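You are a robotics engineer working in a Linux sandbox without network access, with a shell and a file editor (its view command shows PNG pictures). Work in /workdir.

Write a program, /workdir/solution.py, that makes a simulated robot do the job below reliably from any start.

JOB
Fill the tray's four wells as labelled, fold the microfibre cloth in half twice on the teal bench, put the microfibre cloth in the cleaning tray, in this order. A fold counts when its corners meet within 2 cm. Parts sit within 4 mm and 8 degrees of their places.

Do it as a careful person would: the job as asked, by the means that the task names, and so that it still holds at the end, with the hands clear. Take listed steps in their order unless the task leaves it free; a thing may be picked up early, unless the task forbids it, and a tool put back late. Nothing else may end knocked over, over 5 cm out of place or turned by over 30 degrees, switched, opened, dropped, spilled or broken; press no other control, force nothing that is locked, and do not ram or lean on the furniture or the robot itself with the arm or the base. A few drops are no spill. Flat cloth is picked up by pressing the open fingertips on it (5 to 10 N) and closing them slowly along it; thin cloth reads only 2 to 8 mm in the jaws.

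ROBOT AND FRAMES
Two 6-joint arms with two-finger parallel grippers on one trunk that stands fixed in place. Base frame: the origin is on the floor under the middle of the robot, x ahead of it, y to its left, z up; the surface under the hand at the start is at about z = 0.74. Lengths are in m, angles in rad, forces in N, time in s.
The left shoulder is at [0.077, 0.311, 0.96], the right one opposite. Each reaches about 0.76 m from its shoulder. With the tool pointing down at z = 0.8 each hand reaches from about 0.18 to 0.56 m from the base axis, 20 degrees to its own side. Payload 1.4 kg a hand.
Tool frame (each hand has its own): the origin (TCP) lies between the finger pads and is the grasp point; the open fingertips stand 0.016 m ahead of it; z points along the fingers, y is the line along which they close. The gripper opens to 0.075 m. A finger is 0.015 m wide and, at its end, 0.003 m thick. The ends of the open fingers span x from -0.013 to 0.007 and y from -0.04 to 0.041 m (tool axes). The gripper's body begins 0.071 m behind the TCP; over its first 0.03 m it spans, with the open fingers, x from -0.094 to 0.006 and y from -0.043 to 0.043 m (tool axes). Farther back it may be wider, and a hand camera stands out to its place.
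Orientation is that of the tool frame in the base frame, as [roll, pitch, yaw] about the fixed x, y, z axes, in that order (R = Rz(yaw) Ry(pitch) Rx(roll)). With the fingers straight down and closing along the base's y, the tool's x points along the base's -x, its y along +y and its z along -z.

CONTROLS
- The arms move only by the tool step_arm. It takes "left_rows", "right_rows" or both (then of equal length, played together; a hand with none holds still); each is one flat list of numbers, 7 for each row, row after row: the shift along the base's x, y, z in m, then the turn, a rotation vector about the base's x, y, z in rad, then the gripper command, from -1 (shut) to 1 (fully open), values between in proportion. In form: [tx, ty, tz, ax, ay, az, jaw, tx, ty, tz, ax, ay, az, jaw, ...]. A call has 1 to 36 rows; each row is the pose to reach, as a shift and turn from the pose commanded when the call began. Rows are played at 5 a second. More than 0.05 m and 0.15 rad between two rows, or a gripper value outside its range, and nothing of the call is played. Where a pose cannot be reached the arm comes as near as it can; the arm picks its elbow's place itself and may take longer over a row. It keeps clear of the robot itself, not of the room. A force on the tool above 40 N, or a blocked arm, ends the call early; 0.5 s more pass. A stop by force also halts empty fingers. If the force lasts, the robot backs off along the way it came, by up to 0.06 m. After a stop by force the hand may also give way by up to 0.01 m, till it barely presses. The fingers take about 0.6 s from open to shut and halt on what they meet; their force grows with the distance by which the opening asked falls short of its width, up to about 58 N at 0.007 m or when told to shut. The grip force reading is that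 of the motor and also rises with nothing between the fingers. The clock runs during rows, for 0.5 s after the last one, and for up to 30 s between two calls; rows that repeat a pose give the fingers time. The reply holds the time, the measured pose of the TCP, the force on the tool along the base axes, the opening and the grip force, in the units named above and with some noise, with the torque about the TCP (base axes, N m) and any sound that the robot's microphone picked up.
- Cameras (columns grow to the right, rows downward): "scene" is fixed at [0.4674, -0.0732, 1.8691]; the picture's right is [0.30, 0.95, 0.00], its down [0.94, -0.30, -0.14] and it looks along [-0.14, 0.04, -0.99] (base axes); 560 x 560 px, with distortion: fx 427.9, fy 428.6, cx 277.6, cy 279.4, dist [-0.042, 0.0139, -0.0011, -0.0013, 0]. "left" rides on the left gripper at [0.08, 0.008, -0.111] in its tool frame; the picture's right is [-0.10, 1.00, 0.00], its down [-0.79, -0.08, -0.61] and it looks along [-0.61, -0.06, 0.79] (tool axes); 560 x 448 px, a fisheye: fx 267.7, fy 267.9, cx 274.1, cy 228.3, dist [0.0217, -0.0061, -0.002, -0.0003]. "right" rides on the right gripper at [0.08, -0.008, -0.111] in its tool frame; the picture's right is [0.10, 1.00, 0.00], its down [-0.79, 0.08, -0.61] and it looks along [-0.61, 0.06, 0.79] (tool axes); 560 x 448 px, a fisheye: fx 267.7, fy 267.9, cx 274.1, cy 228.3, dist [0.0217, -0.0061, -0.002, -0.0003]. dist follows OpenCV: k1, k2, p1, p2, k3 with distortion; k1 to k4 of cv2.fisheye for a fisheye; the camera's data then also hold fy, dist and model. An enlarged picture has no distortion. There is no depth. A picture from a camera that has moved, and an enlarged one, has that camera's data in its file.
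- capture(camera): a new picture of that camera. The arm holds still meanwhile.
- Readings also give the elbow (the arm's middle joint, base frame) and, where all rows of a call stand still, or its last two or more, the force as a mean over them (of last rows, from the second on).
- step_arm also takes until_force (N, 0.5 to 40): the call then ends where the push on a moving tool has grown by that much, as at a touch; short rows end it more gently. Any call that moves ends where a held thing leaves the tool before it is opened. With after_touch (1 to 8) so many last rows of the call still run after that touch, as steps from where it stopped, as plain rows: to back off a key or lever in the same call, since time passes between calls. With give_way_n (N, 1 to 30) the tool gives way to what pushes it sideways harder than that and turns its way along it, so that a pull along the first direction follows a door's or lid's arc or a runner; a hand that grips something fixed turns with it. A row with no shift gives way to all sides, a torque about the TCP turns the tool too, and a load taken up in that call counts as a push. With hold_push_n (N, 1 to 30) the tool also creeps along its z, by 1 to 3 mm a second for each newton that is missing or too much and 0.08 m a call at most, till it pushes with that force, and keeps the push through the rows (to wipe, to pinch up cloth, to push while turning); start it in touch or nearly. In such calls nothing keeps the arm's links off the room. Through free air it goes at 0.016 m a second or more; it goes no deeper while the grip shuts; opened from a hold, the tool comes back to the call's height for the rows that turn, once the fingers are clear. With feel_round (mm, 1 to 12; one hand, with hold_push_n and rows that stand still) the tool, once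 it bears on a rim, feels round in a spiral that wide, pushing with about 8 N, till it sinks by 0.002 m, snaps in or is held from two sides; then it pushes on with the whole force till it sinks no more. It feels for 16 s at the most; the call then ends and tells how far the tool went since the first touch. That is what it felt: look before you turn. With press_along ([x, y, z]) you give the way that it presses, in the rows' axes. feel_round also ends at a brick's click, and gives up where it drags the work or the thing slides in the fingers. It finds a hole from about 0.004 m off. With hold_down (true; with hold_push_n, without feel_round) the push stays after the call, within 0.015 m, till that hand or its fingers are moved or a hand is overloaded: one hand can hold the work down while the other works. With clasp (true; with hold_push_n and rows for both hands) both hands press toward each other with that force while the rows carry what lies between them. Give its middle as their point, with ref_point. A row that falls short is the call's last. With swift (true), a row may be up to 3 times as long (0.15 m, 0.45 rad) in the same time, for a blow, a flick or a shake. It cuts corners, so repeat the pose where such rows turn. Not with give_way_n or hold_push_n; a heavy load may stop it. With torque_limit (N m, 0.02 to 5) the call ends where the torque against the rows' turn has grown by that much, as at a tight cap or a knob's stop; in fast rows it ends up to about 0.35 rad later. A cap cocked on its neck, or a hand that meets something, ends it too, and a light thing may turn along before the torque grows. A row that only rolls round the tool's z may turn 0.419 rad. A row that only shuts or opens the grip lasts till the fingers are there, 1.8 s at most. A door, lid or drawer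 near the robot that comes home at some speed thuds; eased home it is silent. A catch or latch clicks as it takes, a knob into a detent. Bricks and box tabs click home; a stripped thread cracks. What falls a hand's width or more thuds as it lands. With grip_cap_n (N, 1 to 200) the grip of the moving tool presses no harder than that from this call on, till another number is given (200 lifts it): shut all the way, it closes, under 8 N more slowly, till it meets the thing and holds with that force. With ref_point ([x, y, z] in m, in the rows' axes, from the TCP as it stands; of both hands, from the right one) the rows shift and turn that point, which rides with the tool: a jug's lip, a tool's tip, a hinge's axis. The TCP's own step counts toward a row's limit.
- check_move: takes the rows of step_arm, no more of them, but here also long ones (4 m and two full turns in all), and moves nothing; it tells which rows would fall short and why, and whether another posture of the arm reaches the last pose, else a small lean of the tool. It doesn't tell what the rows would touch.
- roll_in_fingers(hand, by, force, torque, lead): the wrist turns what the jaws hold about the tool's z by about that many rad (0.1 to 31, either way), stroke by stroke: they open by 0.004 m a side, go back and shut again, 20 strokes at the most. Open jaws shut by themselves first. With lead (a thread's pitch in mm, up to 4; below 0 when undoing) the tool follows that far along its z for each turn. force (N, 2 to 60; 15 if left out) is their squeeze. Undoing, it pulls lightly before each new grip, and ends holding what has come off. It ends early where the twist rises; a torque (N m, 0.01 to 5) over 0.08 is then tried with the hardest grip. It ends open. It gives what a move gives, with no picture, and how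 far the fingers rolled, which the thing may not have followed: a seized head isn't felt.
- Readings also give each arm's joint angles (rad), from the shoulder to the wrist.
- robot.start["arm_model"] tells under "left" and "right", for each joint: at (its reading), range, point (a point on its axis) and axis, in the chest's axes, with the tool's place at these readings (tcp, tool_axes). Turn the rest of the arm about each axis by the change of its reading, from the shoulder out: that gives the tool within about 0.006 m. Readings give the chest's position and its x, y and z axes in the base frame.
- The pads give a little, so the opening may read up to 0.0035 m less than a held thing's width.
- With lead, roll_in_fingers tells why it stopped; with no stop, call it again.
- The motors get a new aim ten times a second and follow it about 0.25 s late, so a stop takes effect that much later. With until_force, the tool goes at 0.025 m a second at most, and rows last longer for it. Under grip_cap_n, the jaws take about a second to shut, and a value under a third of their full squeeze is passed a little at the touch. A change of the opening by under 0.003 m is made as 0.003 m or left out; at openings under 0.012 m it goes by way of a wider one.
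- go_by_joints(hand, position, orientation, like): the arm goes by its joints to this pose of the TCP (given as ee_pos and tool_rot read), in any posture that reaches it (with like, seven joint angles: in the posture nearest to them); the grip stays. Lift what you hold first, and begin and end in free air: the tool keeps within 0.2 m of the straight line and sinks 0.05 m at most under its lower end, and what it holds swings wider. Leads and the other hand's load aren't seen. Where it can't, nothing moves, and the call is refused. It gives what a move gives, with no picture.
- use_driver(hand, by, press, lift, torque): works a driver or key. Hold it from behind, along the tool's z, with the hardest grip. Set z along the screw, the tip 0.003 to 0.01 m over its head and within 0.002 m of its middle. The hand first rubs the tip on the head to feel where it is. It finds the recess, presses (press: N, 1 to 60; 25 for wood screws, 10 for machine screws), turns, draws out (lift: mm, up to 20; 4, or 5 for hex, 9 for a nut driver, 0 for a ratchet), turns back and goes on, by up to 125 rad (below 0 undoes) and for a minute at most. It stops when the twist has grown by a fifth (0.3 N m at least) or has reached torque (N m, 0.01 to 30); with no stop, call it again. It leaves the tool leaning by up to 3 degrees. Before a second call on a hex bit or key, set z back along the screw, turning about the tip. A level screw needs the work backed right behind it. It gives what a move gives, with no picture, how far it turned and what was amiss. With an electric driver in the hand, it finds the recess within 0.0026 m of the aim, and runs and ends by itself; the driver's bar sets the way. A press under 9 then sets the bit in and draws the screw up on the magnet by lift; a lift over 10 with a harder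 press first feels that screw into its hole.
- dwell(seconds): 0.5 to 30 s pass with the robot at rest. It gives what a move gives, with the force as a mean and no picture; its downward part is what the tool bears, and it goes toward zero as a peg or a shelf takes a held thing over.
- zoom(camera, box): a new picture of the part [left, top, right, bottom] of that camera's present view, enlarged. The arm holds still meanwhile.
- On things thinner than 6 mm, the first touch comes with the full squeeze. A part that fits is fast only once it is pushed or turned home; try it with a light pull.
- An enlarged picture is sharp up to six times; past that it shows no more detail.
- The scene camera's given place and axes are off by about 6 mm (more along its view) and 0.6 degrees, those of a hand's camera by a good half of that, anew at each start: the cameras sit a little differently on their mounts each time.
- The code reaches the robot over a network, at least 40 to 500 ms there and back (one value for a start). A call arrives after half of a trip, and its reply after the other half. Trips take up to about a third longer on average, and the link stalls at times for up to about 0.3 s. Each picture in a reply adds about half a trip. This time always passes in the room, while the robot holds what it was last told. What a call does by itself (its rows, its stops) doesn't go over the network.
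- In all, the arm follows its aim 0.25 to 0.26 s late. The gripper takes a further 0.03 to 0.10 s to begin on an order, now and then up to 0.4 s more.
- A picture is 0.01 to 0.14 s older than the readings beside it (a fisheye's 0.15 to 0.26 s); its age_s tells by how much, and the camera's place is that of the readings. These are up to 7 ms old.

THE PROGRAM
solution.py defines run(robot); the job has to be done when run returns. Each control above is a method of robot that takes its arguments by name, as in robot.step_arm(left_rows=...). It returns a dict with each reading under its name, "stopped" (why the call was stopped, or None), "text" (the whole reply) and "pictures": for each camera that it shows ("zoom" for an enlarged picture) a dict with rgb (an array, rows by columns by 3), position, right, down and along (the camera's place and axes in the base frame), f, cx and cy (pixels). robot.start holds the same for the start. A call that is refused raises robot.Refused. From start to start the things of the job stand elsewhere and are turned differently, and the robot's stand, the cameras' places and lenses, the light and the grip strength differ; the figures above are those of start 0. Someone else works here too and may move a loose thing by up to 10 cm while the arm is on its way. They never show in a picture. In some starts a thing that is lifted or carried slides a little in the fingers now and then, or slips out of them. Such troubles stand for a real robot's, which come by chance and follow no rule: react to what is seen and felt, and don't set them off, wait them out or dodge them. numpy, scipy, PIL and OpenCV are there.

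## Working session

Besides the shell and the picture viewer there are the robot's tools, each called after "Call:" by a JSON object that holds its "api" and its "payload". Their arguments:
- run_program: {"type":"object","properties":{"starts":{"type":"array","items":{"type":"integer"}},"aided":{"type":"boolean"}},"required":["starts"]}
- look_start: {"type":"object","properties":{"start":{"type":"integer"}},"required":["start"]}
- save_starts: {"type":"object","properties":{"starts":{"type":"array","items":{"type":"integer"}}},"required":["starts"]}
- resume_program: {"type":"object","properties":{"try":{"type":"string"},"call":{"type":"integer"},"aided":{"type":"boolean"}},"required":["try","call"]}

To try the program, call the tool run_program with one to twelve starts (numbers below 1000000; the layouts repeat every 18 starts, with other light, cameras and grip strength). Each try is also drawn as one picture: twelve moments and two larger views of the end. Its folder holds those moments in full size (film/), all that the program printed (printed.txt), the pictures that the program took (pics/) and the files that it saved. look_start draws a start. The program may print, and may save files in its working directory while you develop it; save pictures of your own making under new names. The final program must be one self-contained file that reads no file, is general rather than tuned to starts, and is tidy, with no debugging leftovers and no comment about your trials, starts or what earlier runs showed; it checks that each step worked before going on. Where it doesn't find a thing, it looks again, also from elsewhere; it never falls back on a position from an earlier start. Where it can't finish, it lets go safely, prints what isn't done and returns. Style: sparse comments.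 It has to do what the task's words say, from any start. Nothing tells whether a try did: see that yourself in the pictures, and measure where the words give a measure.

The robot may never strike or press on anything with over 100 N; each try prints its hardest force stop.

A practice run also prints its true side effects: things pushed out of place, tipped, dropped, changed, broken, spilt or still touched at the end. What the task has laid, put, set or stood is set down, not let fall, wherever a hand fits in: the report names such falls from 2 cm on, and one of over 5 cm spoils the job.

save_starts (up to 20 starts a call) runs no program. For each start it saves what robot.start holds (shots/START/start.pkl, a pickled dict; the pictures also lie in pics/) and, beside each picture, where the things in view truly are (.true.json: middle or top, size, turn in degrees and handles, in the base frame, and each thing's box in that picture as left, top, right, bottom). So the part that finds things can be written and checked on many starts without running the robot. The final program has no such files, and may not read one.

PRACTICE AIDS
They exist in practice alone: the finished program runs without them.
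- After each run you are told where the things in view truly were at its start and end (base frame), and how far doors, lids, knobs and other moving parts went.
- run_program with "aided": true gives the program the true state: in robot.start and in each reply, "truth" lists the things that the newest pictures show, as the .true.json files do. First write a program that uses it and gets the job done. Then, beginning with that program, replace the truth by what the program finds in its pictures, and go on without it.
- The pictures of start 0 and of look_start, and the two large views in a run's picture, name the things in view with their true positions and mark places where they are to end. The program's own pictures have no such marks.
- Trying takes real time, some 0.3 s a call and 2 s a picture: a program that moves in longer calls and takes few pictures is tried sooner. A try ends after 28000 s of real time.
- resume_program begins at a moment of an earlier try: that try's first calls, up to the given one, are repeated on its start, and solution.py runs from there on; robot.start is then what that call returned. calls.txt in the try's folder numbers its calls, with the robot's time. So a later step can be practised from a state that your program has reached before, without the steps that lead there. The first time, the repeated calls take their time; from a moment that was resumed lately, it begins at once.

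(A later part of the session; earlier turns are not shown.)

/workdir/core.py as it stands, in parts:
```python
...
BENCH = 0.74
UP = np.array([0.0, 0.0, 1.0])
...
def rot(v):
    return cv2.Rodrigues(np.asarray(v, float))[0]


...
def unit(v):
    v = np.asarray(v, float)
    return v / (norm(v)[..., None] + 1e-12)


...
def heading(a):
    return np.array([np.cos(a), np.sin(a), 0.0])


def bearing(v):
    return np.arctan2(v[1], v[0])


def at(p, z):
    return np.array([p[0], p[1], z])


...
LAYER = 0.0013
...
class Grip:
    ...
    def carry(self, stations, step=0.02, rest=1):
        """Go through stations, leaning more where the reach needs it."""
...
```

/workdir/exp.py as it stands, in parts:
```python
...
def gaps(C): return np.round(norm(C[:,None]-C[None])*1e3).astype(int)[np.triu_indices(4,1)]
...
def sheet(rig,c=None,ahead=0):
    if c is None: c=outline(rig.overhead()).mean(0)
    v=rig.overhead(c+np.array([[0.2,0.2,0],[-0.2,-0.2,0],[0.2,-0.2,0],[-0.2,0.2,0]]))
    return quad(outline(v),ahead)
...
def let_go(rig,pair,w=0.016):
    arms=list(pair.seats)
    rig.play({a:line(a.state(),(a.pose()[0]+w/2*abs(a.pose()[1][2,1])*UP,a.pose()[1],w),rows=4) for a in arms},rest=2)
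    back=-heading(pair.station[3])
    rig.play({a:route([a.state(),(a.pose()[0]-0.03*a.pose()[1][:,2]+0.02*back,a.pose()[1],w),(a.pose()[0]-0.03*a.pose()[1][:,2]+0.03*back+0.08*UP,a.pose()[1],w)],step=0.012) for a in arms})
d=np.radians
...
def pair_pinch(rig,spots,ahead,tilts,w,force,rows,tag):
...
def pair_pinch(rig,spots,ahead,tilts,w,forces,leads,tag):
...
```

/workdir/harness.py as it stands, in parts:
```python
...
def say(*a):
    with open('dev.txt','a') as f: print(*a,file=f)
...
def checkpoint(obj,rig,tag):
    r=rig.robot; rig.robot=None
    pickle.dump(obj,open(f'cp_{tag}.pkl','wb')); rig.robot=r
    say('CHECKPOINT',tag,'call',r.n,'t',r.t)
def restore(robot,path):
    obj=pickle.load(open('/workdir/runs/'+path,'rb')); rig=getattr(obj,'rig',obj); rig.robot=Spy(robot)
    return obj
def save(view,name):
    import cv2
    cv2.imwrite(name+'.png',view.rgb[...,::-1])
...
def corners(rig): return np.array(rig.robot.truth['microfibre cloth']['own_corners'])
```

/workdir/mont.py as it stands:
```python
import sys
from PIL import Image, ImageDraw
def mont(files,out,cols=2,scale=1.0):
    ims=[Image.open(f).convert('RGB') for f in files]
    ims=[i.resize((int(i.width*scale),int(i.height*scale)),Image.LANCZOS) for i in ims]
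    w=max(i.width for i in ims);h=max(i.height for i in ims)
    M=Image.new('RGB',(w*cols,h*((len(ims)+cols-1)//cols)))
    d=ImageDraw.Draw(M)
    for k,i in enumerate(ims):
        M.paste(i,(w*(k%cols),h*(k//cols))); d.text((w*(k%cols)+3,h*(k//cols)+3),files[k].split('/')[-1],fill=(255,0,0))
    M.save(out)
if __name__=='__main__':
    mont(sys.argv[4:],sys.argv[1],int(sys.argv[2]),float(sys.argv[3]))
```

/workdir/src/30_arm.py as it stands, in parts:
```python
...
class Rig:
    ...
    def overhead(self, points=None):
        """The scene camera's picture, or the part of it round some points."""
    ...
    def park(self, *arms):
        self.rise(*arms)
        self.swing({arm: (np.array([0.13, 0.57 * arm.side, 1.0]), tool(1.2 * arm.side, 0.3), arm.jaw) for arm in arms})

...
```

```bash
cd /workdir; cat src/60_sheet.py src/70_fold.py harness.py; cat solution.py; cat build.sh show.sh
```

```text
# ---------------------------------------------------------------- seeing the cloth

def yellow(rgb):
    r, g, b = channels(rgb)
    return (b < 0.7 * g) & (g > 0.66 * r) & (g < 1.04 * r) & (r > 35)


def cloth_mask(view):
    mask = ndimage.binary_opening(yellow(view.rgb))
    labels, count = ndimage.label(mask)
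    if not count:
        return mask
    return ndimage.binary_fill_holes(labels == np.bincount(labels.ravel())[1:].argmax() + 1)


def outline(view, z=BENCH + 0.001):
    """The cloth's outline on the bench, counter-clockwise, or None."""
    mask = cloth_mask(view)
    if mask.sum() < 200:
        return None
    fine = cv2.resize(cv2.GaussianBlur(mask.astype(np.float32), (0, 0), 0.6), None, fx=2, fy=2) > 0.4
    contour = max(cv2.findContours(fine.astype(np.uint8), cv2.RETR_EXTERNAL, cv2.CHAIN_APPROX_NONE)[0], key=len)
    points = view.ground(contour[:, 0] / 2 - 0.25, z)
    return points if cv2.contourArea(points[:, :2].astype(np.float32), True) > 0 else points[::-1]


def sharp_corner(points, outward):
    """The outline's corner that sticks out farthest in a direction."""
    i = np.argmax(points @ outward)
    ring = np.roll(points, -i, 0)
    lines = []
    for side in (ring[:len(ring) // 2], ring[:len(ring) // 2:-1]):
        reach = np.maximum.accumulate(norm(side - ring[0]))
        near = side[(reach > 0.003) & (reach < 0.016), :2]
        if len(near) < 5:
            return ring[0]
        lines.append((near.mean(0), np.linalg.svd(near - near.mean(0), full_matrices=False)[2][0]))
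    (a, u), (b, v) = lines
    M = np.array([u, -v]).T
    if abs(np.linalg.det(M)) < 0.5:
        return ring[0]
    corner = at(a + u * np.linalg.solve(M, b - a)[0], ring[0, 2])
    return corner if norm(corner - ring[0]) < 0.005 else ring[0]


def quad(points, ahead=0.0):
    """Corners near left, near right, far right and far left, as seen along the heading ahead."""
    turn = np.radians(cv2.minAreaRect(points[:, :2].astype(np.float32) * 1000)[2])
    turn = ahead + wrap(4 * (turn - ahead)) / 4
    return np.array([sharp_corner(points, heading(turn + k * np.pi / 4)) for k in (3, 5, 7, 1)])


# ---------------------------------------------------------------- handling the cloth

LAYER = 0.0013


def left_of(ahead):
    return heading(ahead + np.pi / 2)


def toe(R):
    """From the TCP to the fingertips' lowest point."""
    return R @ [np.clip(0.0015 - 0.08 * R[2, 0], -0.004, 0.007), 0.0, 0.0155]


def bear_down(rig, poses, force, rest=2):
    """Bring hands down onto poses and push there; returns the aims that do so."""
    aims = {}
    for arm, (p, R) in poses.items():
        steps = arm.aims(line(arm.state(), (p, R, arm.jaw), 0.006))
        (last, jaw), push = steps[-1], arm.strain(-force * UP)
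        aims[arm] = steps + [(last + push * min(1, k / 3), jaw) for k in range(1, 4 + rest)]
    rig.send(aims, free=False)
    return {arm: steps[-1][0] for arm, steps in aims.items()}


def land(rig, spots, jaw, force):
    """Press the fingertips on spots, given with the hands' rotations."""
    poses = {arm: (spot - toe(R), R) for arm, (spot, R) in spots.items()}
    rig.play({arm: route([arm.state(), (p + 0.03 * UP, R, jaw)]) + line((p + 0.03 * UP, R, jaw), (p + 0.007 * UP, R, jaw), 0.008)
              for arm, (p, R) in poses.items()})
    rig.settle({arm: (p + 0.006 * UP, R) for arm, (p, R) in poses.items()}, 0.0015, 2)
    return bear_down(rig, poses, force)


def gather(rig, aims, rows=10):
    """Close the fingers slowly while they push; a stop drops the push, so it is put back."""
    for _ in range(4):
        stop = rig.send({arm: [(aim, arm.opening)] + [(aim, arm.opening * max(0, 1 - k / rows)) for k in range(1, rows + 4)]
                         for arm, aim in aims.items()}, free=False)
        if not stop:
            return
        rows = 4


class Grip:
    """Hands on one edge of the cloth, moved as one."""

    def __init__(self, rig, arms, ahead):
        self.rig = rig
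        poses = {arm: arm.pose() for arm in arms}
        middle = np.mean([p + toe(R) for p, R in poses.values()], axis=0)
        back = rot(-ahead * UP)
        self.seats = {arm: (back @ (p - middle), back @ R) for arm, (p, R) in poses.items()}
        self.station = np.r_[middle, ahead, 0.0]

    def poses(self, station):
        """A station is the fingertips' middle, the cloth's heading and the fingers' lean along it."""
        turn = rot(station[3] * UP) @ rot([0, -station[4], 0])
        return {arm: (station[:3] + turn @ p, turn @ R) for arm, (p, R) in self.seats.items()}

    def reaches(self, station):
        return all(arm.joints(p + 0.006 * unit(p - arm.shoulder), R) is not None
                   for arm, (p, R) in self.poses(station).items())

    def carry(self, stations, step=0.02, rest=1):
        """Go through stations, leaning more where the reach needs it."""
        rows = [self.station]
        for goal in stations:
            change = goal - rows[-1]
            count = int(max(norm(change[:3]) / step, np.abs(change[3:]).max() / 0.07)) + 1
            rows += list(rows[-1] + change * np.arange(1, count + 1)[:, None] / count)
        rows = np.array(rows[1:])
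        for row in rows:
            while not self.reaches(row) and row[4] < 1.1:
                row[4] += 0.05
        apart = np.abs(np.arange(len(rows))[:, None] - np.arange(len(rows)))
        rows[:, 4] = (rows[:, 4] - 0.07 * apart).max(1)
        stop = self.rig.play({arm: [(*self.poses(row)[arm], arm.jaw) for row in rows] for arm in self.seats}, rest)
        self.station = rows[-1]
        return stop
import pickle, numpy as np, time, traceback, os, glob
np.set_printoptions(precision=4,suppress=True,linewidth=200)
def say(*a):
    with open('dev.txt','a') as f: print(*a,file=f)
class Spy:
    def __init__(s,r): s.r=r; s.start=r.start; s.Refused=r.Refused; s.n=0; s.truth={}; s.t=0; s.keep(r.start)
    def keep(s,x):
        for t in x.get('truth',[]) or []: s.truth[t['name']]=t
        s.t=x.get('t',s.t)
    def __getattr__(s,name):
        if name.startswith('__'): raise AttributeError(name)
        f=getattr(s.r,name)
        def g(**k):
            x=f(**k); s.n+=1; s.keep(x); s.last=x
            extra=[l for l in x['text'].split('\n') if not l.startswith(('t:','left_','right_','chest','left joints','right joints','taken','every row')) and 'times;' not in l]
            if extra: say(f'   [{s.n} {name} t={s.t}]',extra)
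            return x
        return g
def checkpoint(obj,rig,tag):
    r=rig.robot; rig.robot=None
    pickle.dump(obj,open(f'cp_{tag}.pkl','wb')); rig.robot=r
    say('CHECKPOINT',tag,'call',r.n,'t',r.t)
def restore(robot,path):
    obj=pickle.load(open('/workdir/runs/'+path,'rb')); rig=getattr(obj,'rig',obj); rig.robot=Spy(robot)
    return obj
def save(view,name):
    import cv2
    cv2.imwrite(name+'.png',view.rgb[...,::-1])
def st(arm,tag=''):
    from core import yaw_tilt
    p,R=arm.pose()
    say(f'{tag} {arm.name[0]} p',p,'yt',np.round(np.degrees(yaw_tilt(R)),1),'roll %.1f'%np.degrees(R[2,1]),'F',arm.force,'open %.1f g %.1f'%(arm.opening*1e3,arm.grip),'lag',np.round((arm.aim-arm.q)*1e3))
def corners(rig): return np.array(rig.robot.truth['microfibre cloth']['own_corners'])
import sys; sys.path.insert(0,'/workdir')
from exp import *
@guarded
def run(robot):
    rig=restore(robot,'028_start80/cp_f1.pkl'); L,Rr=rig.arms
    k=centre_pinch(rig,d(46)); th=d(20); u=heading(th); end=np.array([0.31,-0.02,BENCH])
    k=go(rig,Rr,[k,k+[0.02,0.02,0.12,0,0,0],k+[0.02,0.02,0.21,0,0,0]]); C=report(rig,'su'); st(Rr,'up')
    k=go(rig,Rr,[k,np.r_[end+0.22*u+0.21*UP,th,0.6,0.0]]); C=report(rig,'sv'); st(Rr,'v'); say(rel(C,th))
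    watch(rig,L,k[:3],'w0',d(120),z=0.84,pitch=1.55)
    hang=k[2]-C[:,2].min(); say('hang',hang)
    S=lambda s,h,r: np.r_[end+s*u+h*UP,th,r,0]
    for n,key in enumerate([S(0.19,hang-0.008,0.5),S(0.12,hang-0.05,0.5),S(0.025,0.025,0.75),S(0,0.012,0.75)]):
        k=go(rig,Rr,[k,key],0.012); C=report(rig,'l%d'%n); say(rel(C,th)); save(rig.look(L,learn=False),'w%d'%(n+1))
    rig.park(L); let_go(rig,Grip(rig,[Rr],th)); rig.park(Rr); C=report(rig,'se'); say('FOLD2',gaps(C),rel(C,th))
#!/bin/bash
cd /workdir
cat src/[1-8]*.py > core.py
#!/bin/bash
for r in "$@"; do echo "== $r"; grep -vE "^  File|^    [a-z~^]|^\^" /workdir/runs/$r/dev.txt | sed -E 's/lag.*//' | cut -c1-${W:-170}; done
```

```bash
cd /workdir; cat exp.py
```

```text
import sys; sys.path.insert(0,'/workdir')
from core import *
from harness import *
def zoom_tips(rig,a,tag,r=0.05):
    P,R=a.pose(); save(rig.look(a,P+np.array([[r,r,0.016],[-r,-r,0.016]])@R.T),tag)
def low(R): return TIP*-R[2,2]+0.005*abs(R[2,0])
def pinch(rig,goals,w,force=7,rows=10,top=0.742,tag='p'):
    rig.play({a:line(a.state(),(at(p,0.79),R,w)) for a,(p,R) in goals.items()})
    rig.settle({a:(at(p,0.79),R) for a,(p,R) in goals.items()},0.002,2)
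    rig.play({a:line(a.state(),(at(p,top+low(R)-0.001),R,w),0.012) for a,(p,R) in goals.items()},free=False)
    for a in goals: st(a,'down')
    lead={a:a.aim+a.strain(-force*UP) for a in goals}
    s=rig.send({a:[(a.aim+(lead[a]-a.aim)*k/4,w) for k in (1,2,3,4,4)] for a in goals},free=False)
    for a in goals: st(a,'press'); zoom_tips(rig,a,tag+'_0'+a.name[0])
    for _ in range(3):
        s=rig.send({a:[(lead[a],a.jaw)]*2+[(lead[a],a.jaw*(1-k/rows)) for k in range(1,rows+1)]+[(lead[a],0)]*2 for a in goals},free=False)
        for a in goals: st(a,'pinch')
        if not s: break
        rows=5
    for a in goals: zoom_tips(rig,a,tag+'_1'+a.name[0])
def gaps(C): return np.round(norm(C[:,None]-C[None])*1e3).astype(int)[np.triu_indices(4,1)]
def report(rig,tag,pts=None):
    v=rig.overhead(); C=corners(rig); c=C.mean(0); t=rig.robot.truth['microfibre cloth']
    c=np.array(t['centre']); v=rig.overhead(c+np.array([[0.17,0.17,0],[-0.17,-0.17,0],[0.17,-0.17,0],[-0.17,0.17,0]])); save(v,tag)
    say(tag,np.round(C*1e3).astype(int).tolist(),"top",t["top_z"])
    return C
def drag(rig,goals,w,force=7,top=0.743,step=0.008):
    rig.play({a:line(a.state(),(at(p,0.79),R,w)) for a,(p,q,R) in goals.items()})
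    rig.settle({a:(at(p,0.79),R) for a,(p,q,R) in goals.items()},0.002,2)
    rig.play({a:line(a.state(),(at(p,top+low(R)-0.001),R,w),0.012) for a,(p,q,R) in goals.items()},free=False)
    lead={a:a.strain(-force*UP) for a in goals}
    s=rig.send({a:[(a.aim+lead[a]*k/4,w) for k in (1,2,3,4,4)] for a in goals},free=False)
    for a in goals: st(a,'press')
    aims={}
    for a,(p,q,R) in goals.items():
        P=a.pose()[0]; path=a.aims(line((P,R,w),(at(q,P[2]),R,w),step))
        aims[a]=[(x+lead[a]*1.3,j) for x,j in path+path[-1:]*2]
    rig.send(aims,free=False)
    for a in goals: st(a,'dragged')
    rig.play({a:line(a.state(),(at(a.pose()[0],0.81),a.pose()[1],w),0.012) for a in goals})
def sweep(rig,a,edge,inward,yaw,w=0.04,gap=0.006,force=6,thick=0.003,share=1.0,tilt=0.0,rows=10,tag='s',extra=0.0):
    R=tool(yaw,tilt); across=R[:,1]*np.sign(R[:,1]@inward)
    R=rot(np.cross(across,UP)*((thick+extra)/w))@R
    p=edge+across*(w/2-gap)
    rig.move(a,at(p,0.79),R,w); rig.settle({a:(at(p,0.79),R)},0.0015,2)
    rig.play({a:line(a.state(),(at(p,BENCH+thick/2+low(R)-0.0015),R,w),0.012)},free=False); st(a,'down')
    lead=a.strain(-force*UP)
    rig.send({a:[(a.aim+lead*k/4,w) for k in (1,2,3,4,4)]},free=False); st(a,'press'); zoom_tips(rig,a,tag+'0')
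    P=a.pose()[0]; q0=a.joints(P,R,a.q); base=a.aim.copy()
    for part in ((1,rows//2+1),(rows//2+1,rows+1)):
        aims=[]
        for k in range(*part):
            s=k/rows; dq=a.joints(P+across*share*s*w/2,R,a.q)-q0
            aims.append((base+dq,w*(1-s)))
        rig.send({a:aims+aims[-1:]*2},free=False); st(a,'close'); zoom_tips(rig,a,tag+str(part[0]))
    rig.send({a:[(a.aim,0)]*3},free=False); st(a,'shut')
def low(R): return max(0.0155*-R[2,2]-x*R[2,0] for x in (-0.004,0.007))
def scoop(rig,goals,w=0.042,gap=0.005,force=6,thick=0.0013,share=0.0,rows=8,tag='s',stages=1,extra=0.0,pics=True):
    plan={}
    for a,(edge,inward,R) in goals.items():
        across=R[:,1]*np.sign(R[:,1]@inward)
        R=rot(np.cross(across,UP)*((thick+extra)/w))@R
        plan[a]=(edge+across*(w/2-gap)-at(R[:,2],0)*TIP,R,across)
    rig.play({a:line(a.state(),(at(p,0.775),R,w)) for a,(p,R,_) in plan.items()})
    rig.settle({a:(at(p,0.775),R) for a,(p,R,_) in plan.items()},0.0015,2)
    rig.play({a:line(a.state(),(at(p,BENCH+thick/2+low(R)),R,w),0.012) for a,(p,R,_) in plan.items()},free=False)
    for a in plan: say('   off',np.round((a.pose()[0]-plan[a][0])[:2]*1e3,1))
    rig.send({a:[(a.aim+a.strain(-force*UP)*k/3,w) for k in (1,2,3,3)] for a in plan},free=False)
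    base={}
    for a,(p,R,across) in plan.items():
        st(a,'press'); P=a.pose()[0]
        if pics: zoom_tips(rig,a,tag+a.name[0]+'0',0.04)
        base[a]=(a.aim.copy(),a.joints(P+across*share*w/2,R,a.q)-a.joints(P,R,a.q))
    for n,part in enumerate(np.array_split(np.arange(1,rows+1),stages)):
        ks=list(part)+[part[-1]]*3
        s=rig.send({a:[(b+dq*k/rows,w*(1-k/rows)) for k in ks] for a,(b,dq) in base.items()},free=False)
        for _ in range(3):
            if not s: break
            k=part[-1]
            s=rig.send({a:[(b+dq*(1-a.opening/w),a.opening)]*2+[(b+dq*k/rows,w*(1-k/rows))]*4 for a,(b,dq) in base.items()},free=False)
        for a in plan:
            st(a,'close')
            if pics: zoom_tips(rig,a,tag+a.name[0]+str(n+1),0.04)
def sheet(rig,c=None,ahead=0):
    if c is None: c=outline(rig.overhead()).mean(0)
    v=rig.overhead(c+np.array([[0.2,0.2,0],[-0.2,-0.2,0],[0.2,-0.2,0],[-0.2,0.2,0]]))
    return quad(outline(v),ahead)
def press(rig,a,p,R,force=5,w=0.0,top=0.743,hold=5):
    rig.move(a,at(p,0.79),R,w); rig.play({a:line(a.state(),(at(p,top+low(R)),R,w),0.012)},free=False)
    rig.send({a:[(a.aim+a.strain(-force*UP)*min(1,k/3),w) for k in range(1,3+hold)]},free=False); st(a,'press')
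    rig.move(a,at(p,0.80),R,w)
def variant():
    return int(os.getcwd().split('start')[-1])//18
def side_view(rig,a,c,tag):
    p=np.array([c[0]-0.02,c[1]+a.side*0.24,0.86]); R=tool(-a.side*np.pi/2,0.85)
    try: rig.swing({a:(p,R,OPEN)}); save(rig.look(a),tag)
    except Trouble as e: say(e)
def guarded(f):
    def run(robot):
        try: f(robot)
        except Exception: say(traceback.format_exc()[-700:])
    return run
def pinch2(rig,goals,w,force=7,rows=10,top=0.7413,tag='p',pics=True):
    plan={a:(p-at(R[:,2],0)*TIP,R) for a,(p,R) in goals.items()}
    z=lambda R,h: top+low(R)+h
    rig.play({a:line(a.state(),(at(p,z(R,0.025)),R,w)) for a,(p,R) in plan.items()})
    rig.play({a:line(a.state(),(at(p,z(R,0.006)),R,w),0.008) for a,(p,R) in plan.items()})
    rig.settle({a:(at(p,z(R,0.005)),R) for a,(p,R) in plan.items()},0.0012,3)
    rig.send({a:[(a.aim+(a.joints(at(a.pose()[0],z(R,0)),a.pose()[1],a.q)-a.q+a.strain(-force*UP))*k/4,w) for k in (1,2,3,4,4)] for a,(p,R) in plan.items()},free=False)
    for a,(p,R) in plan.items():
        say('   off',a.name,np.round((a.pose()[0]-p)@R[:,1]*1e3,1)); st(a,'press')
    base={a:a.aim.copy() for a in plan}
    s=rig.send({a:[(base[a],w*(1-k/rows)) for k in list(range(1,rows+1))+[rows]*3] for a in plan},free=False)
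    for _ in range(3):
        if not s: break
        s=rig.send({a:[(base[a],a.opening)]*2+[(base[a],a.opening/2)]+[(base[a],0)]*4 for a in plan},free=False)
    for a in plan:
        st(a,'shut')
        if pics: zoom_tips(rig,a,tag+a.name[0],0.04)
def mism(C,ey): return np.round([(C[0]-C[1])@ey*1e3,(C[3]-C[2])@ey*1e3,(C[0]-C[1])@np.cross(ey,UP)*1e3,(C[3]-C[2])@np.cross(ey,UP)*1e3])
def lay(rig,pair,end,ahead,hang,roll=0.9,run=0.17,tag=None,last=0.012):
    u=heading(ahead)
    S=lambda s,h,r: np.r_[at(end,BENCH+h)+s*u,ahead,r]
    pair.carry([S(run,hang+0.02,0)])
    if tag: report(rig,tag+'0'); save(rig.look(list(pair.seats)[0]),tag+'h0')
    pair.carry([S(run-0.02,hang-0.005,0.1),S(run-0.08,hang-0.045,0.4)],0.012)
    if tag: report(rig,tag+'1'); save(rig.look(list(pair.seats)[0]),tag+'h1')
    pair.carry([S(0.02,0.04,roll),S(0,last,roll)],0.012)
    if tag: report(rig,tag+'2'); save(rig.look(list(pair.seats)[0]),tag+'h2')
def let_go(rig,pair,w=0.016):
    arms=list(pair.seats)
    rig.play({a:line(a.state(),(a.pose()[0]+w/2*abs(a.pose()[1][2,1])*UP,a.pose()[1],w),rows=4) for a in arms},rest=2)
    back=-heading(pair.station[3])
    rig.play({a:route([a.state(),(a.pose()[0]-0.03*a.pose()[1][:,2]+0.02*back,a.pose()[1],w),(a.pose()[0]-0.03*a.pose()[1][:,2]+0.03*back+0.08*UP,a.pose()[1],w)],step=0.012) for a in arms})
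d=np.radians
def frame(C):
    ey=unit(C[0]-C[1]+C[3]-C[2]); ey=unit(at(ey,0)); return C.mean(0),np.cross(ey,UP),ey
def natural(a,p,tilts=(0.1,0.2,0.3,0.45,0.6,0.75)):
    for t in tilts:
        R=tool(bearing(p-a.shoulder),t)
        if a.joints(p+0.07*UP+0.02*unit(at(p-a.shoulder,0)),R) is not None: return R
def predrag(rig,C,goal,yaw=0.0,force=5):
    c,ex,ey=frame(C); L,Rr=rig.arms
    turn=wrap(yaw-bearing(ex))
    T=lambda p,s: at(c+(at(goal,c[2])-c)*s+rot(turn*s*UP)@(p-c),p[2])
    depth=0.03
    while min(T(C[k]+depth*ex,s)[0] for k in (0,1) for s in (0,1))<0.29: depth+=0.01
    spots={L:at(C[0]+depth*ex-0.03*ey,BENCH+LAYER),Rr:at(C[1]+depth*ex+0.03*ey,BENCH+LAYER)}
    G={a:(p,tool(0,0.12)) for a,p in spots.items()}
    rig.swing({a:(at(g[0],0.86),g[1],0.0) for a,g in G.items()})
    land(rig,G,0.0,force)
    n=int(max(norm(T(p,1)-p) for p in spots.values())/0.008)+2
    aims={}
    for a,p in spots.items():
        P,R=a.pose(); push=a.strain(-force*UP)
        path=a.aims([(P+T(p,s)-p,R,0.0) for s in np.arange(1,n+1)/n])
        aims[a]=[(q+push,j) for q,j in path+path[-1:]*2]
    rig.send(aims,free=False)
    for a in spots: st(a,'dragged')
    rig.rise(*rig.arms,height=0.86)
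def halves(rig,tag,ex):
    C=corners(rig); out=[]
    for a,(n,f) in zip(rig.arms,((0,3),(1,2))):
        p,R=a.pose(); p=p+toe(R); out+=[(p-C[n])@ex,(C[f]-p)@ex]
    say(tag,'halves near/far L,R',np.round(np.array(out)*1e3))
def fold1(rig,C,w,force,inset=0.04,xf=0.37,tag='f',roll=0.8):
    c,ex,ey=frame(C); L,Rr=rig.arms; yaw=bearing(ex)
    G={L:(at((C[0]+C[3])/2-inset*ey,BENCH+LAYER),tool(yaw-np.pi/2,d(8))),Rr:(at((C[1]+C[2])/2+inset*ey,BENCH+LAYER),tool(yaw+np.pi/2,d(8)))}
    rig.swing({a:(at(g[0],0.86),g[1],w) for a,g in G.items()})
    aims=land(rig,G,w,force)
    for a in G: st(a,'press')
    report(rig,tag+'p'); halves(rig,'pressed',ex)
    gather(rig,aims,10); rig.grip({a:0 for a in G},1,2,free=False)
    for a in G: st(a,'shut')
    report(rig,tag+'g'); halves(rig,'gathered',ex)
    pair=Grip(rig,list(G),yaw); m=pair.station[:3]
    pair.carry([np.r_[m+0.165*UP,yaw,0]],0.015); report(rig,tag+'u')
    lay(rig,pair,np.array([xf,m[1],0]),yaw,0.145,roll=roll,run=0.16); report(rig,tag+'l')
    let_go(rig,pair); rig.park(*rig.arms); C=report(rig,tag+'e'); say('FOLD1 near-far L',np.round((C[0]-C[3])*1e3),'R',np.round((C[1]-C[2])*1e3))
def fold2(rig,C,w,force,share,yend,tag='s'):
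    c,ex,ey=frame(C); L,Rr=rig.arms; yaw=bearing(ex)
    far,near=(C[2]+C[3])/2,(C[0]+C[1])/2
    G={Rr:(at(far+(near-far)*share,BENCH+2*LAYER),tool(yaw,d(25)))}
    rig.swing({a:(at(g[0],0.84),g[1],w) for a,g in G.items()})
    aims=land(rig,G,w,force); st(Rr,'press'); report(rig,tag+'p')
    gather(rig,aims,12); rig.grip({Rr:0},1,2,free=False); st(Rr,'shut'); report(rig,tag+'g'); save(rig.look(Rr),tag+'gh')
    ah=yaw+np.pi/2
    pair=Grip(rig,[Rr],ah); m=pair.station[:3]
    pair.carry([np.r_[m+0.17*UP,ah,0]],0.012); st(Rr,'up'); report(rig,tag+'u'); save(rig.look(Rr),tag+'uh')
    lay(rig,pair,np.array([m[0],yend,0]),ah,0.14,roll=0.8,run=0.16); st(Rr,'laid')
    let_go(rig,pair); save(rig.look(Rr),tag+'r')
    rig.park(Rr); C=report(rig,tag+'e'); say('FOLD2',gaps(C))
def pair_pinch(rig,spots,ahead,tilts,w,force,rows,tag):
    G={a:(p,tool(ahead-a.side*np.pi/2,t)) for a,p,t in zip(rig.arms,spots,tilts)}
    apart={a:(at(g[0],0.84)+0.03*a.side*left_of(ahead),g[1],w) for a,g in G.items()}
    rig.swing(apart)
    aims=land(rig,G,w,force)
    for a in G: st(a,'press'); say('   off',np.round((a.pose()[0]+toe(a.pose()[1])-G[a][0])@rot(ahead*UP)*1e3,1))
    report(rig,tag+'p')
    gather(rig,aims,rows); rig.grip({a:0 for a in G},1,2,free=False)
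    for a in G: st(a,'shut'); save(rig.look(a),tag+'g'+a.name[0])
    report(rig,tag+'g')
    return Grip(rig,list(G),ahead)
def turn_lay(rig,pair,centre,th,tag,roll=0.8,hang=0.13):
    m=pair.station; u=heading(th)
    pair.carry([np.r_[m[:3]+0.15*UP,m[3],0]],0.015); report(rig,tag+'u')
    lay(rig,pair,centre-0.058*u,th,hang,roll=roll,run=0.15); report(rig,tag+'l')
    for a in pair.seats: st(a,'laid')
    let_go(rig,pair); rig.park(*pair.seats); return report(rig,tag+'e')
def foldA(rig,C,inset,rows,centre,th):
    c,ex,ey=frame(C)
    pair=pair_pinch(rig,[at((C[0]+C[3])/2-inset*ey,BENCH+LAYER),at((C[1]+C[2])/2+inset*ey,BENCH+LAYER)],bearing(ex),d([8,8]),0.074,8,rows,'f')
    halves(rig,'gathered',ex)
    C=turn_lay(rig,pair,centre,th,'f'); T=rot(th*UP)
    say('FOLD1 near-far L',np.round((C[0]-C[3])@T*1e3),'R',np.round((C[1]-C[2])@T*1e3))
def foldB(rig,th,centre,th2,insets=(0.018,0.022),tilts=(8,44),w=0.074):
    C=sheet(rig,ahead=th); ey=unit(at(C[3]-C[2],0)); ex=np.cross(ey,UP)
    far=(C[2]+C[3])/2; width=(far-(C[0]+C[1])/2)@ex; say('width',width)
    pair=pair_pinch(rig,[at(far-insets[0]*ex,BENCH+2*LAYER),at(far-(width-insets[1])*ex,BENCH+2*LAYER)],bearing(ex)-np.pi/2,d(tilts),w,9,14,'s')
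    C=turn_lay(rig,pair,centre,th2,'s'); say('FOLD2',gaps(C),np.round((C-C[0])@rot(th2*UP)*1e3)[1:].tolist())
def gather2(rig,aims,leads,pace=0.005):
    for _ in range(5):
        w={a:a.opening for a in aims}
        n=int(max(w[a]+leads[a] for a in aims)/pace)+3
        stop=rig.send({a:[(aim,w[a])]+[(aim,float(np.clip(w[a]+leads[a]-k*pace,0,w[a]))) for k in range(1,n)] for a,aim in aims.items()},free=False)
        if not stop: return
        leads={a:0 for a in aims}
def pair_pinch(rig,spots,ahead,tilts,w,forces,leads,tag):
    G={a:(p,tool(ahead-a.side*np.pi/2,t)) for a,p,t in zip(rig.arms,spots,tilts)}
    apart={a:(at(g[0],0.84)+0.03*a.side*left_of(ahead),g[1],w) for a,g in G.items()}
    rig.swing(apart)
    aims=land(rig,G,w,min(forces))
    aims={a:aims[a]+a.strain(-(f-min(forces))*UP) for a,f in zip(rig.arms,forces)}
    if forces[0]!=forces[1]: rig.send({a:[(q,w)]*3 for a,q in aims.items()},free=False)
    for a in G: st(a,'press'); say('   off',np.round((a.pose()[0]+toe(a.pose()[1])-G[a][0])@rot(ahead*UP)*1e3,1))
    report(rig,tag+'p')
    gather2(rig,aims,dict(zip(rig.arms,leads))); rig.grip({a:0 for a in G},1,2,free=False)
    for a in G: st(a,'shut'); save(rig.look(a,learn=False),tag+'g'+a.name[0])
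    report(rig,tag+'g')
    return Grip(rig,list(G),ahead)
def turn_lay(rig,pair,centre,th,tag,roll=0.75,hang=0.148,drag=0.025):
    m=pair.station; u=heading(th); end=centre-0.058*u
    pair.carry([np.r_[m[:3]+0.15*UP,m[3],0]],0.015); report(rig,tag+'u')
    A=np.linspace(0,np.pi/2,13); arc=[np.r_[at(end,BENCH+max(0.012,hang*np.cos(a)))+u*(hang*(1-np.sin(a))+drag*(1-a/A[-1])),th,min(roll,a)] for a in A]
    pair.carry([arc[0]+[0,0,0.005,0,0]]); report(rig,tag+'v')
    pair.carry(arc,0.012); report(rig,tag+'l')
    for a in pair.seats: st(a,'laid')
    let_go(rig,pair); rig.park(*pair.seats); return report(rig,tag+'e')
def foldA(rig,C,inset,leads,centre,th):
    c,ex,ey=frame(C)
    pair=pair_pinch(rig,[at((C[0]+C[3])/2-inset*ey,BENCH+LAYER),at((C[1]+C[2])/2+inset*ey,BENCH+LAYER)],bearing(ex),d([8,8]),0.074,(8,8),leads,'f')
    halves(rig,'gathered',ex)
    C=turn_lay(rig,pair,centre,th,'f'); T=rot(th*UP)
    say('FOLD1 near-far L',np.round((C[0]-C[3])@T*1e3),'R',np.round((C[1]-C[2])@T*1e3))
def foldB(rig,th,centre,th2,forces,leads,insets=(0.018,0.022),tilts=(8,44),w=0.074):
    C=sheet(rig,ahead=th); ey=unit(at(C[3]-C[2],0)); ex=np.cross(ey,UP)
    far=(C[2]+C[3])/2; width=(far-(C[0]+C[1])/2)@ex; say('width',width)
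    pair=pair_pinch(rig,[at(far-insets[0]*ex,BENCH+2*LAYER),at(far-(width-insets[1])*ex,BENCH+2*LAYER)],bearing(ex)-np.pi/2,d(tilts),w,forces,leads,'s')
    C=corners(rig); say('slip',np.round([(C[0]-C[3])@ey*1e3,(C[2]-C[1])@ey*1e3]))
    C=turn_lay(rig,pair,centre,th2,'s'); say('FOLD2',gaps(C),np.round((C-C[0])@rot(th2*UP)*1e3)[1:].tolist())
def hp(a,m,ahead,roll,tilt,flip=1):
    R=rot(ahead*UP)@rot([0,-roll,0])@tool(flip*np.pi/2,tilt)
    return m-R@[0.002,0,0.013],R,a.jaw
def go(rig,a,keys,step=0.015,flip=1,rest=1):
    rows=[]
    for k0,k1 in zip(keys,keys[1:]):
        k0,k1=np.array(k0,float),np.array(k1,float); ch=k1-k0
        n=int(max(norm(ch[:3])/step,np.abs(ch[3:]).max()/0.07))+1
        rows+=[k0+ch*i/n for i in range(1,n+1)]
    rows=np.array(rows)
    for r in rows:
        while a.joints(*hp(a,r[:3]+[0.005,0,0],*r[3:],flip)[:2]) is None and r[4]<1.1: r[4]+=0.05
    apart=np.abs(np.arange(len(rows))[:,None]-np.arange(len(rows))); rows[:,4]=(rows[:,4]-0.07*apart).max(1)
    rig.play({a:[hp(a,r[:3],*r[3:],flip) for r in rows]},rest); return rows[-1]
def watch(rig,a,target,tag,frm,z=0.87,pitch=1.1,dist=0.2):
    u=heading(frm); R=tool(frm+np.pi,pitch-0.65); p=at(target+dist*u,z)
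    try: rig.swing({a:(p,R,OPEN)}); save(rig.look(a,learn=False),tag)
    except Trouble as e: say(e)
def centre_pinch(rig,th,inset=0.02,tilt=44,w=0.074):
    Rr=rig.right
    C=sheet(rig,ahead=th); ey=unit(at(C[3]-C[2],0)); ex=np.cross(ey,UP)
    far=(C[2]+C[3])/2; width=(far-(C[0]+C[1])/2)@ex
    G={Rr:(at(far-(width-inset)*ex,BENCH+2*LAYER),tool(bearing(ex),d(tilt)))}
    rig.swing({a:(at(g[0],0.84),g[1],w) for a,g in G.items()})
    aims=land(rig,G,w,9); report(rig,'sp'); gather2(rig,aims,{Rr:0}); rig.grip({Rr:0},1,2,free=False); st(Rr,'shut'); report(rig,'sg')
    p,R=Rr.pose(); return np.r_[p+R@[0.002,0,0.013],bearing(ex)-np.pi/2,0,d(tilt)]
def rel(C,th): return np.round((C-C[0])@rot(th*UP)*1e3)[1:].tolist()
```

```bash
cd /workdir; cat >> exp.py <<'EOF'
def startno(): return int(os.getcwd().split('start')[-1].split('_')[0])
def peek(rig,tag=None,c=None):
    c=np.array(rig.robot.truth['microfibre cloth']['centre']) if c is None and 'microfibre cloth' in rig.robot.truth else (np.array([0.45,0.08,0.74]) if c is None else c)
    v=rig.overhead(at(c,0.76)+np.array([[0.17,0.17,0],[-0.17,-0.17,0],[0.17,-0.17,0],[-0.17,0.17,0]]))
    if tag: save(v,tag)
    return corners(rig)
def rel2(C,th):
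    D=np.round((C-C.mean(0))@rot(th*UP)*1e3).astype(int)
    return 'max %2d along %s across %s up %s'%(gaps(C).max(),D[:,0],D[:,1],np.round((C[:,2]-BENCH)*1e3).astype(int))
def pinchB(rig,th,forces=(9,9),leads=(0,0),insets=(0.018,0.022),tilts=(8,44),w=0.074):
    C=sheet(rig,ahead=th); ey=unit(at(C[3]-C[2],0)); ex=np.cross(ey,UP)
    far=(C[2]+C[3])/2; width=(far-(C[0]+C[1])/2)@ex; say('width',width)
    pair=pair_pinch(rig,[at(far-insets[0]*ex,BENCH+2*LAYER),at(far-(width-insets[1])*ex,BENCH+2*LAYER)],bearing(ex)-np.pi/2,d(tilts),w,forces,leads,'s')
    C=corners(rig); say('slip',np.round([(C[0]-C[3])@ey*1e3,(C[2]-C[1])@ey*1e3]))
    return pair
def path_lay(pair,end,th,keys,step=0.012):
    u=heading(th); S=lambda s,h,r: np.r_[at(end,BENCH+h)+s*u,th,r]
    pair.carry([S(keys[0][0],0.155,0.1)])
    pair.carry([S(*k) for k in keys],step)
EOF
cat > solution.py <<'EOF'
import sys; sys.path.insert(0,'/workdir')
from exp import *
@guarded
def run(robot):
    rig=restore(robot,'028_start%d/cp_f1.pkl'%startno()); L,Rr=rig.arms
    pair=pinchB(rig,d(46)); checkpoint(pair,rig,'g2')
    m=pair.station; pair.carry([np.r_[m[:3]+0.15*UP,m[3],0]],0.015); say('hang',rel2(peek(rig,'u'),m[3]))
    end=np.array([0.35,0.09,0]); H=0.13
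    V={'line':[(0.195,H+0.005,0.1),(0,0.012,0.8)],
       'drag':[(0.195,H+0.005,0.1),(0.07,0.012,0.8),(0,0.012,0.8)],
       'shal':[(0.195,H+0.005,0.1),(0.15,H-0.015,0.3),(0.04,0.012,0.8),(0,0.012,0.8)],
       'roll4':[(0.195,H+0.005,0.1),(0,0.012,0.4)],
       'early':[(0.195,H+0.005,0.8),(0,0.012,0.8)],
       'line2':[(0.195,H+0.005,0.1),(0,0.012,0.8)]}
    for n,(k,keys) in enumerate(V.items()):
        if n: pair.carry([np.r_[0.47,0.09,0.74+0.15,0,0.2]])
        path_lay(pair,end,0,keys); say(k,rel2(peek(rig,k),0),'open',np.round([L.opening*1e3,Rr.opening*1e3],1))
    let_go(rig,pair,0.036); rig.park(L,Rr); say('END',rel2(peek(rig,'e'),0))
EOF
ls runs | tail -8
```

```text
030_start46
030_start47
030_start58
030_start65
030_start76
030_start94
031_start80
032_start80
```

Call:
{"api": "resume_program", "payload": {"try": "028_start62", "call": 62, "aided": true}}

```text
start 62: the program ran to its end; ended at 205 s after 28 calls; force stops 0; side effects: ct cloth is still touched; picture: runs/033_start62/film.png
truly, at the start (base frame, m): air blower middle [0.382, 0.44, 0.792], turned 157.0 degrees; screen cleaner middle [0.41, 0.37, 0.794], turned 46.0 degrees; dust brush middle [0.308, 0.456, 0.781], turned 148.0 degrees; swab tube middle [0.241, 0.297, 0.779], turned -90.0 degrees; microfibre cloth middle [0.428, 0.105, 0.742], its own corners [[0.246, 0.233, 0.741], [0.296, -0.075, 0.741], [0.61, -0.02, 0.741], [0.558, 0.281, 0.741]], 99% lying open; teal bench top [0.498, -0.225, 0.74], turned -90.0 degrees; tray top [0.313, -0.215, 0.744], turned -90.0 degrees; cleaning tray middle [0.35, -0.215, 0.754], turned -90.0 degrees
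truly, at the end (base frame, m): air blower middle [0.382, 0.44, 0.792], turned 157.0 degrees; screen cleaner middle [0.41, 0.37, 0.794], turned 46.0 degrees; dust brush middle [0.308, 0.456, 0.781], turned 148.0 degrees; swab tube middle [0.241, 0.297, 0.779], turned -90.0 degrees; microfibre cloth middle [0.408, 0.083, 0.749], its own corners [[0.464, 0.168, 0.741], [0.478, 0.159, 0.742], [0.487, 0.152, 0.741], [0.448, 0.147, 0.741]], 21% lying open; teal bench top [0.498, -0.225, 0.74], turned -90.0 degrees; tray top [0.313, -0.215, 0.744], turned -90.0 degrees; cleaning tray middle [0.35, -0.215, 0.754], turned -90.0 degrees
```

Call:
{"api": "resume_program", "payload": {"try": "028_start11", "call": 63, "aided": true}}

```text
start 11: the program ran to its end; ended at 194 s after 46 calls; force stops 0; side effects: none; picture: runs/034_start11/film.png
truly, at the start (base frame, m): air blower middle [0.444, 0.444, 0.792], turned -100.0 degrees; screen cleaner middle [0.265, 0.491, 0.794], turned -112.0 degrees; dust brush middle [0.248, 0.429, 0.781], turned -83.0 degrees; swab tube middle [0.235, 0.329, 0.779], turned -120.0 degrees; microfibre cloth middle [0.398, 0.103, 0.742], its own corners [[0.239, 0.259, 0.741], [0.239, -0.054, 0.741], [0.558, -0.049, 0.741], [0.554, 0.256, 0.741]], 96% lying open; teal bench top [0.498, -0.225, 0.74], turned -90.0 degrees; tray top [0.313, -0.215, 0.744], turned -90.0 degrees; cleaning tray middle [0.35, -0.215, 0.754], turned -90.0 degrees
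truly, at the end (base frame, m): air blower middle [0.444, 0.444, 0.792], turned -100.0 degrees; screen cleaner middle [0.265, 0.491, 0.794], turned -112.0 degrees; dust brush middle [0.248, 0.429, 0.781], turned -83.0 degrees; swab tube middle [0.235, 0.329, 0.779], turned -120.0 degrees; microfibre cloth middle [0.431, 0.091, 0.745], its own corners [[0.505, 0.165, 0.741], [0.511, 0.166, 0.742], [0.511, 0.17, 0.743], [0.487, 0.165, 0.741]], 24% lying open; teal bench top [0.498, -0.225, 0.74], turned -90.0 degrees; tray top [0.313, -0.215, 0.744], turned -90.0 degrees; bridge bar middle [0.214, -0.615, 0.745], turned -90.0 degrees; thumb nut middle [0.27, -0.615, 0.747], turned 0.0 degrees; white phone middle [0.283, -0.49, 0.745], turned -90.0 degrees; thumb nut middle [0.328, -0.615, 0.747], turned 0.0 degrees; pressure plate middle [0.283, -0.74, 0.748], turned -90.0 degrees; green pad middle [0.423, -0.45, 0.744], turned 0.0 degrees
```

Call:
{"api": "resume_program", "payload": {"try": "028_start80", "call": 63, "aided": true}}

```text
start 80: the program ran to its end; ended at 196 s after 36 calls; force stops 0; side effects: ct cloth is still touched; picture: runs/035_start80/film.png
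truly, at the start (base frame, m): air blower middle [0.382, 0.44, 0.792], turned 157.0 degrees; screen cleaner middle [0.41, 0.37, 0.794], turned 46.0 degrees; dust brush middle [0.308, 0.456, 0.781], turned 148.0 degrees; swab tube middle [0.241, 0.297, 0.779], turned -90.0 degrees; microfibre cloth middle [0.428, 0.105, 0.742], its own corners [[0.246, 0.233, 0.741], [0.296, -0.075, 0.741], [0.61, -0.02, 0.741], [0.558, 0.281, 0.741]], 99% lying open; teal bench top [0.498, -0.225, 0.74], turned -90.0 degrees; tray top [0.313, -0.215, 0.744], turned -90.0 degrees; cleaning tray middle [0.35, -0.215, 0.754], turned -90.0 degrees
truly, at the end (base frame, m): air blower middle [0.382, 0.44, 0.792], turned 157.0 degrees; screen cleaner middle [0.41, 0.37, 0.794], turned 46.0 degrees; dust brush middle [0.308, 0.456, 0.781], turned 148.0 degrees; swab tube middle [0.241, 0.297, 0.779], turned -90.0 degrees; microfibre cloth middle [0.413, 0.105, 0.751], its own corners [[0.469, 0.193, 0.741], [0.482, 0.181, 0.741], [0.484, 0.183, 0.742], [0.455, 0.185, 0.741]], 21% lying open; teal bench top [0.498, -0.225, 0.74], turned -90.0 degrees; cleaning tray middle [0.35, -0.215, 0.754], turned -90.0 degrees
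```

```bash
cd /workdir; W=200 ./show.sh 033_start62 034_start11 035_start80 | grep -vE "press|off|shut|^sp|^sg"; cd runs/034_start11; python ../../mont.py /workdir/tmp/m.png 4 0.6 u.png line.png drag.png shal.png roll4.png early.png line2.png e.png
```

```text
== 033_start62
width 0.14213572426888893
   [11 step_arm t=168.3] ['stopped in row 14 (right hand): the held thing left the tool; the commanded pose is now the measured one']
slip [10. -0.]
CHECKPOINT g2 call 17 t 172.0
hang max 66 along [-28  26  34 -32] across [10  1 -3 -8] up [21 18 20 24]
   [21 step_arm t=189.6] ["right hand out of reach, approached as far as the arm can: row 23 (row 23: the arm would meet the robot's body; short by 0.005 m and 0.017 rad)"]
line max 23 along [ 0  1  2 -3] across [ 11   2  -2 -12] up [1 4 5 1] open [3.8 3.8]
   [25 step_arm t=202.1] ['left hand out of reach, approached as far as the arm can: row 23 (row 23: the arm would meet the other arm; short by 0.009 m and 0.0 rad)']
drag max 39 along [ -5   9  18 -21] across [11  2 -5 -9] up [1 2 1 1] open [3.8 3.8]
   [27 step_arm t=204.0] ['right hand out of reach, approached as far as the arm can: row 1 (row 1: the arm would meet the other arm; short by 0.021 m and 0.07 rad)']
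 arm in self.seats}, rest)
           ~~~~~~~~~^^^^^^^^^^^^^^^^^^^^^^^^^^^^^^^^^^^^^^^^^^^^^^^^^^^^^^^^^^^^^^^^^^^^^^^^^^^^
           ~~~~~~~~~~~~^^
Refused: row 4 steps farther than a row can; nothing moved

== 034_start11
width 0.14138941526084728
slip [ 6. -0.]
CHECKPOINT g2 call 16 t 116.0
hang max 23 along [ -9  10  11 -11] across [ 3 -2  2 -2] up [26 21 24 28]
line max  9 along [-1  1  0 -1] across [ 2 -1  4 -5] up [2 3 5 1] open [4.3 4.3]
drag max 28 along [  5   8   7 -20] across [-1 -2  2  0] up [1 2 3 1] open [4.  4.3]
shal max 11 along [ 2  3  2 -6] across [-2  0  3 -2] up [2 4 6 1] open [4.3 4.3]
   [32 step_arm t=159.9] ['left hand out of reach, approached as far as the arm can: row 1 (row 1: the arm would meet the other arm; short by 0.003 m and 0.0 rad)']
roll4 max 25 along [  2   3   9 -14] across [ 1 -3  3  0] up [11 13 15 23] open [4.  4.3]
   [34 step_arm t=160.9] ['left hand out of reach, approached as far as the arm can: row 1 (row 1: the arm would meet the other arm; short by 0.027 m and 0.052 rad)', 'right hand out of reach, approac
   [35 step_arm t=161.8] ['right hand out of reach, approached as far as the arm can: row 1 (row 1: the arm would meet the other arm; short by 0.025 m and 0.017 rad)']
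early max 20 along [  2   7   4 -13] across [-1 -2  4 -1] up [2 2 4 1] open [4. 4.]
   [40 step_arm t=179.4] ['left hand out of reach, approached as far as the arm can: row 18 (row 18: the arm would meet the other arm; short by 0.013 m and 0.035 rad)']
line2 max 25 along [  1   8   8 -16] across [-2  0  4 -2] up [1 2 3 1] open [4.  4.3]
   [44 step_arm t=186.6] ['right hand out of reach, approached as far as the arm can: row 6 (row 6: the arm would meet the other arm; short by 0.003 m and 0.0 rad)']
END max 25 along [  1   7   7 -17] across [-2 -1  4 -2] up [1 2 3 1]
== 035_start80
width 0.14119803970687136
slip [ 8. -1.]
CHECKPOINT g2 call 16 t 137.7
hang max 41 along [-17  12  22 -17] across [ 3 -2  0 -2] up [23 20 22 33]
line max 10 along [ 2  4  2 -6] across [ 3 -2  2 -3] up [2 4 5 1] open [3.8 3.8]
drag max 31 along [ -1   9  11 -19] across [ 4 -1  3 -5] up [1 1 2 1] open [3.5 3.8]
shal max 14 along [-1  5  3 -8] across [ 5 -2  1 -5] up [3 4 6 1] open [3.5 3.8]
roll4 max 28 along [ -3  10  11 -17] across [ 8 -4 -2 -1] up [1 1 3 1] open [3.5 3.8]
   [34 step_arm t=194.3] ['left hand out of reach, approached as far as the arm can: row 2 (row 2: the arm would meet the other arm; short by 0.007 m and 0.017 rad)']
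   [35 step_arm t=195.4] ['left hand out of reach, approached as far as the arm can: row 1 (row 1: the arm would meet the other arm; short by 0.037 m and 0.052 rad)']
 arm in self.seats}, rest)
           ~~~~~~~~~^^^^^^^^^^^^^^^^^^^^^^^^^^^^^^^^^^^^^^^^^^^^^^^^^^^^^^^^^^^^^^^^^^^^^^^^^^^^
           ~~~~~~~~~~~~^^
Refused: row 1 steps farther than a row can; nothing moved
```

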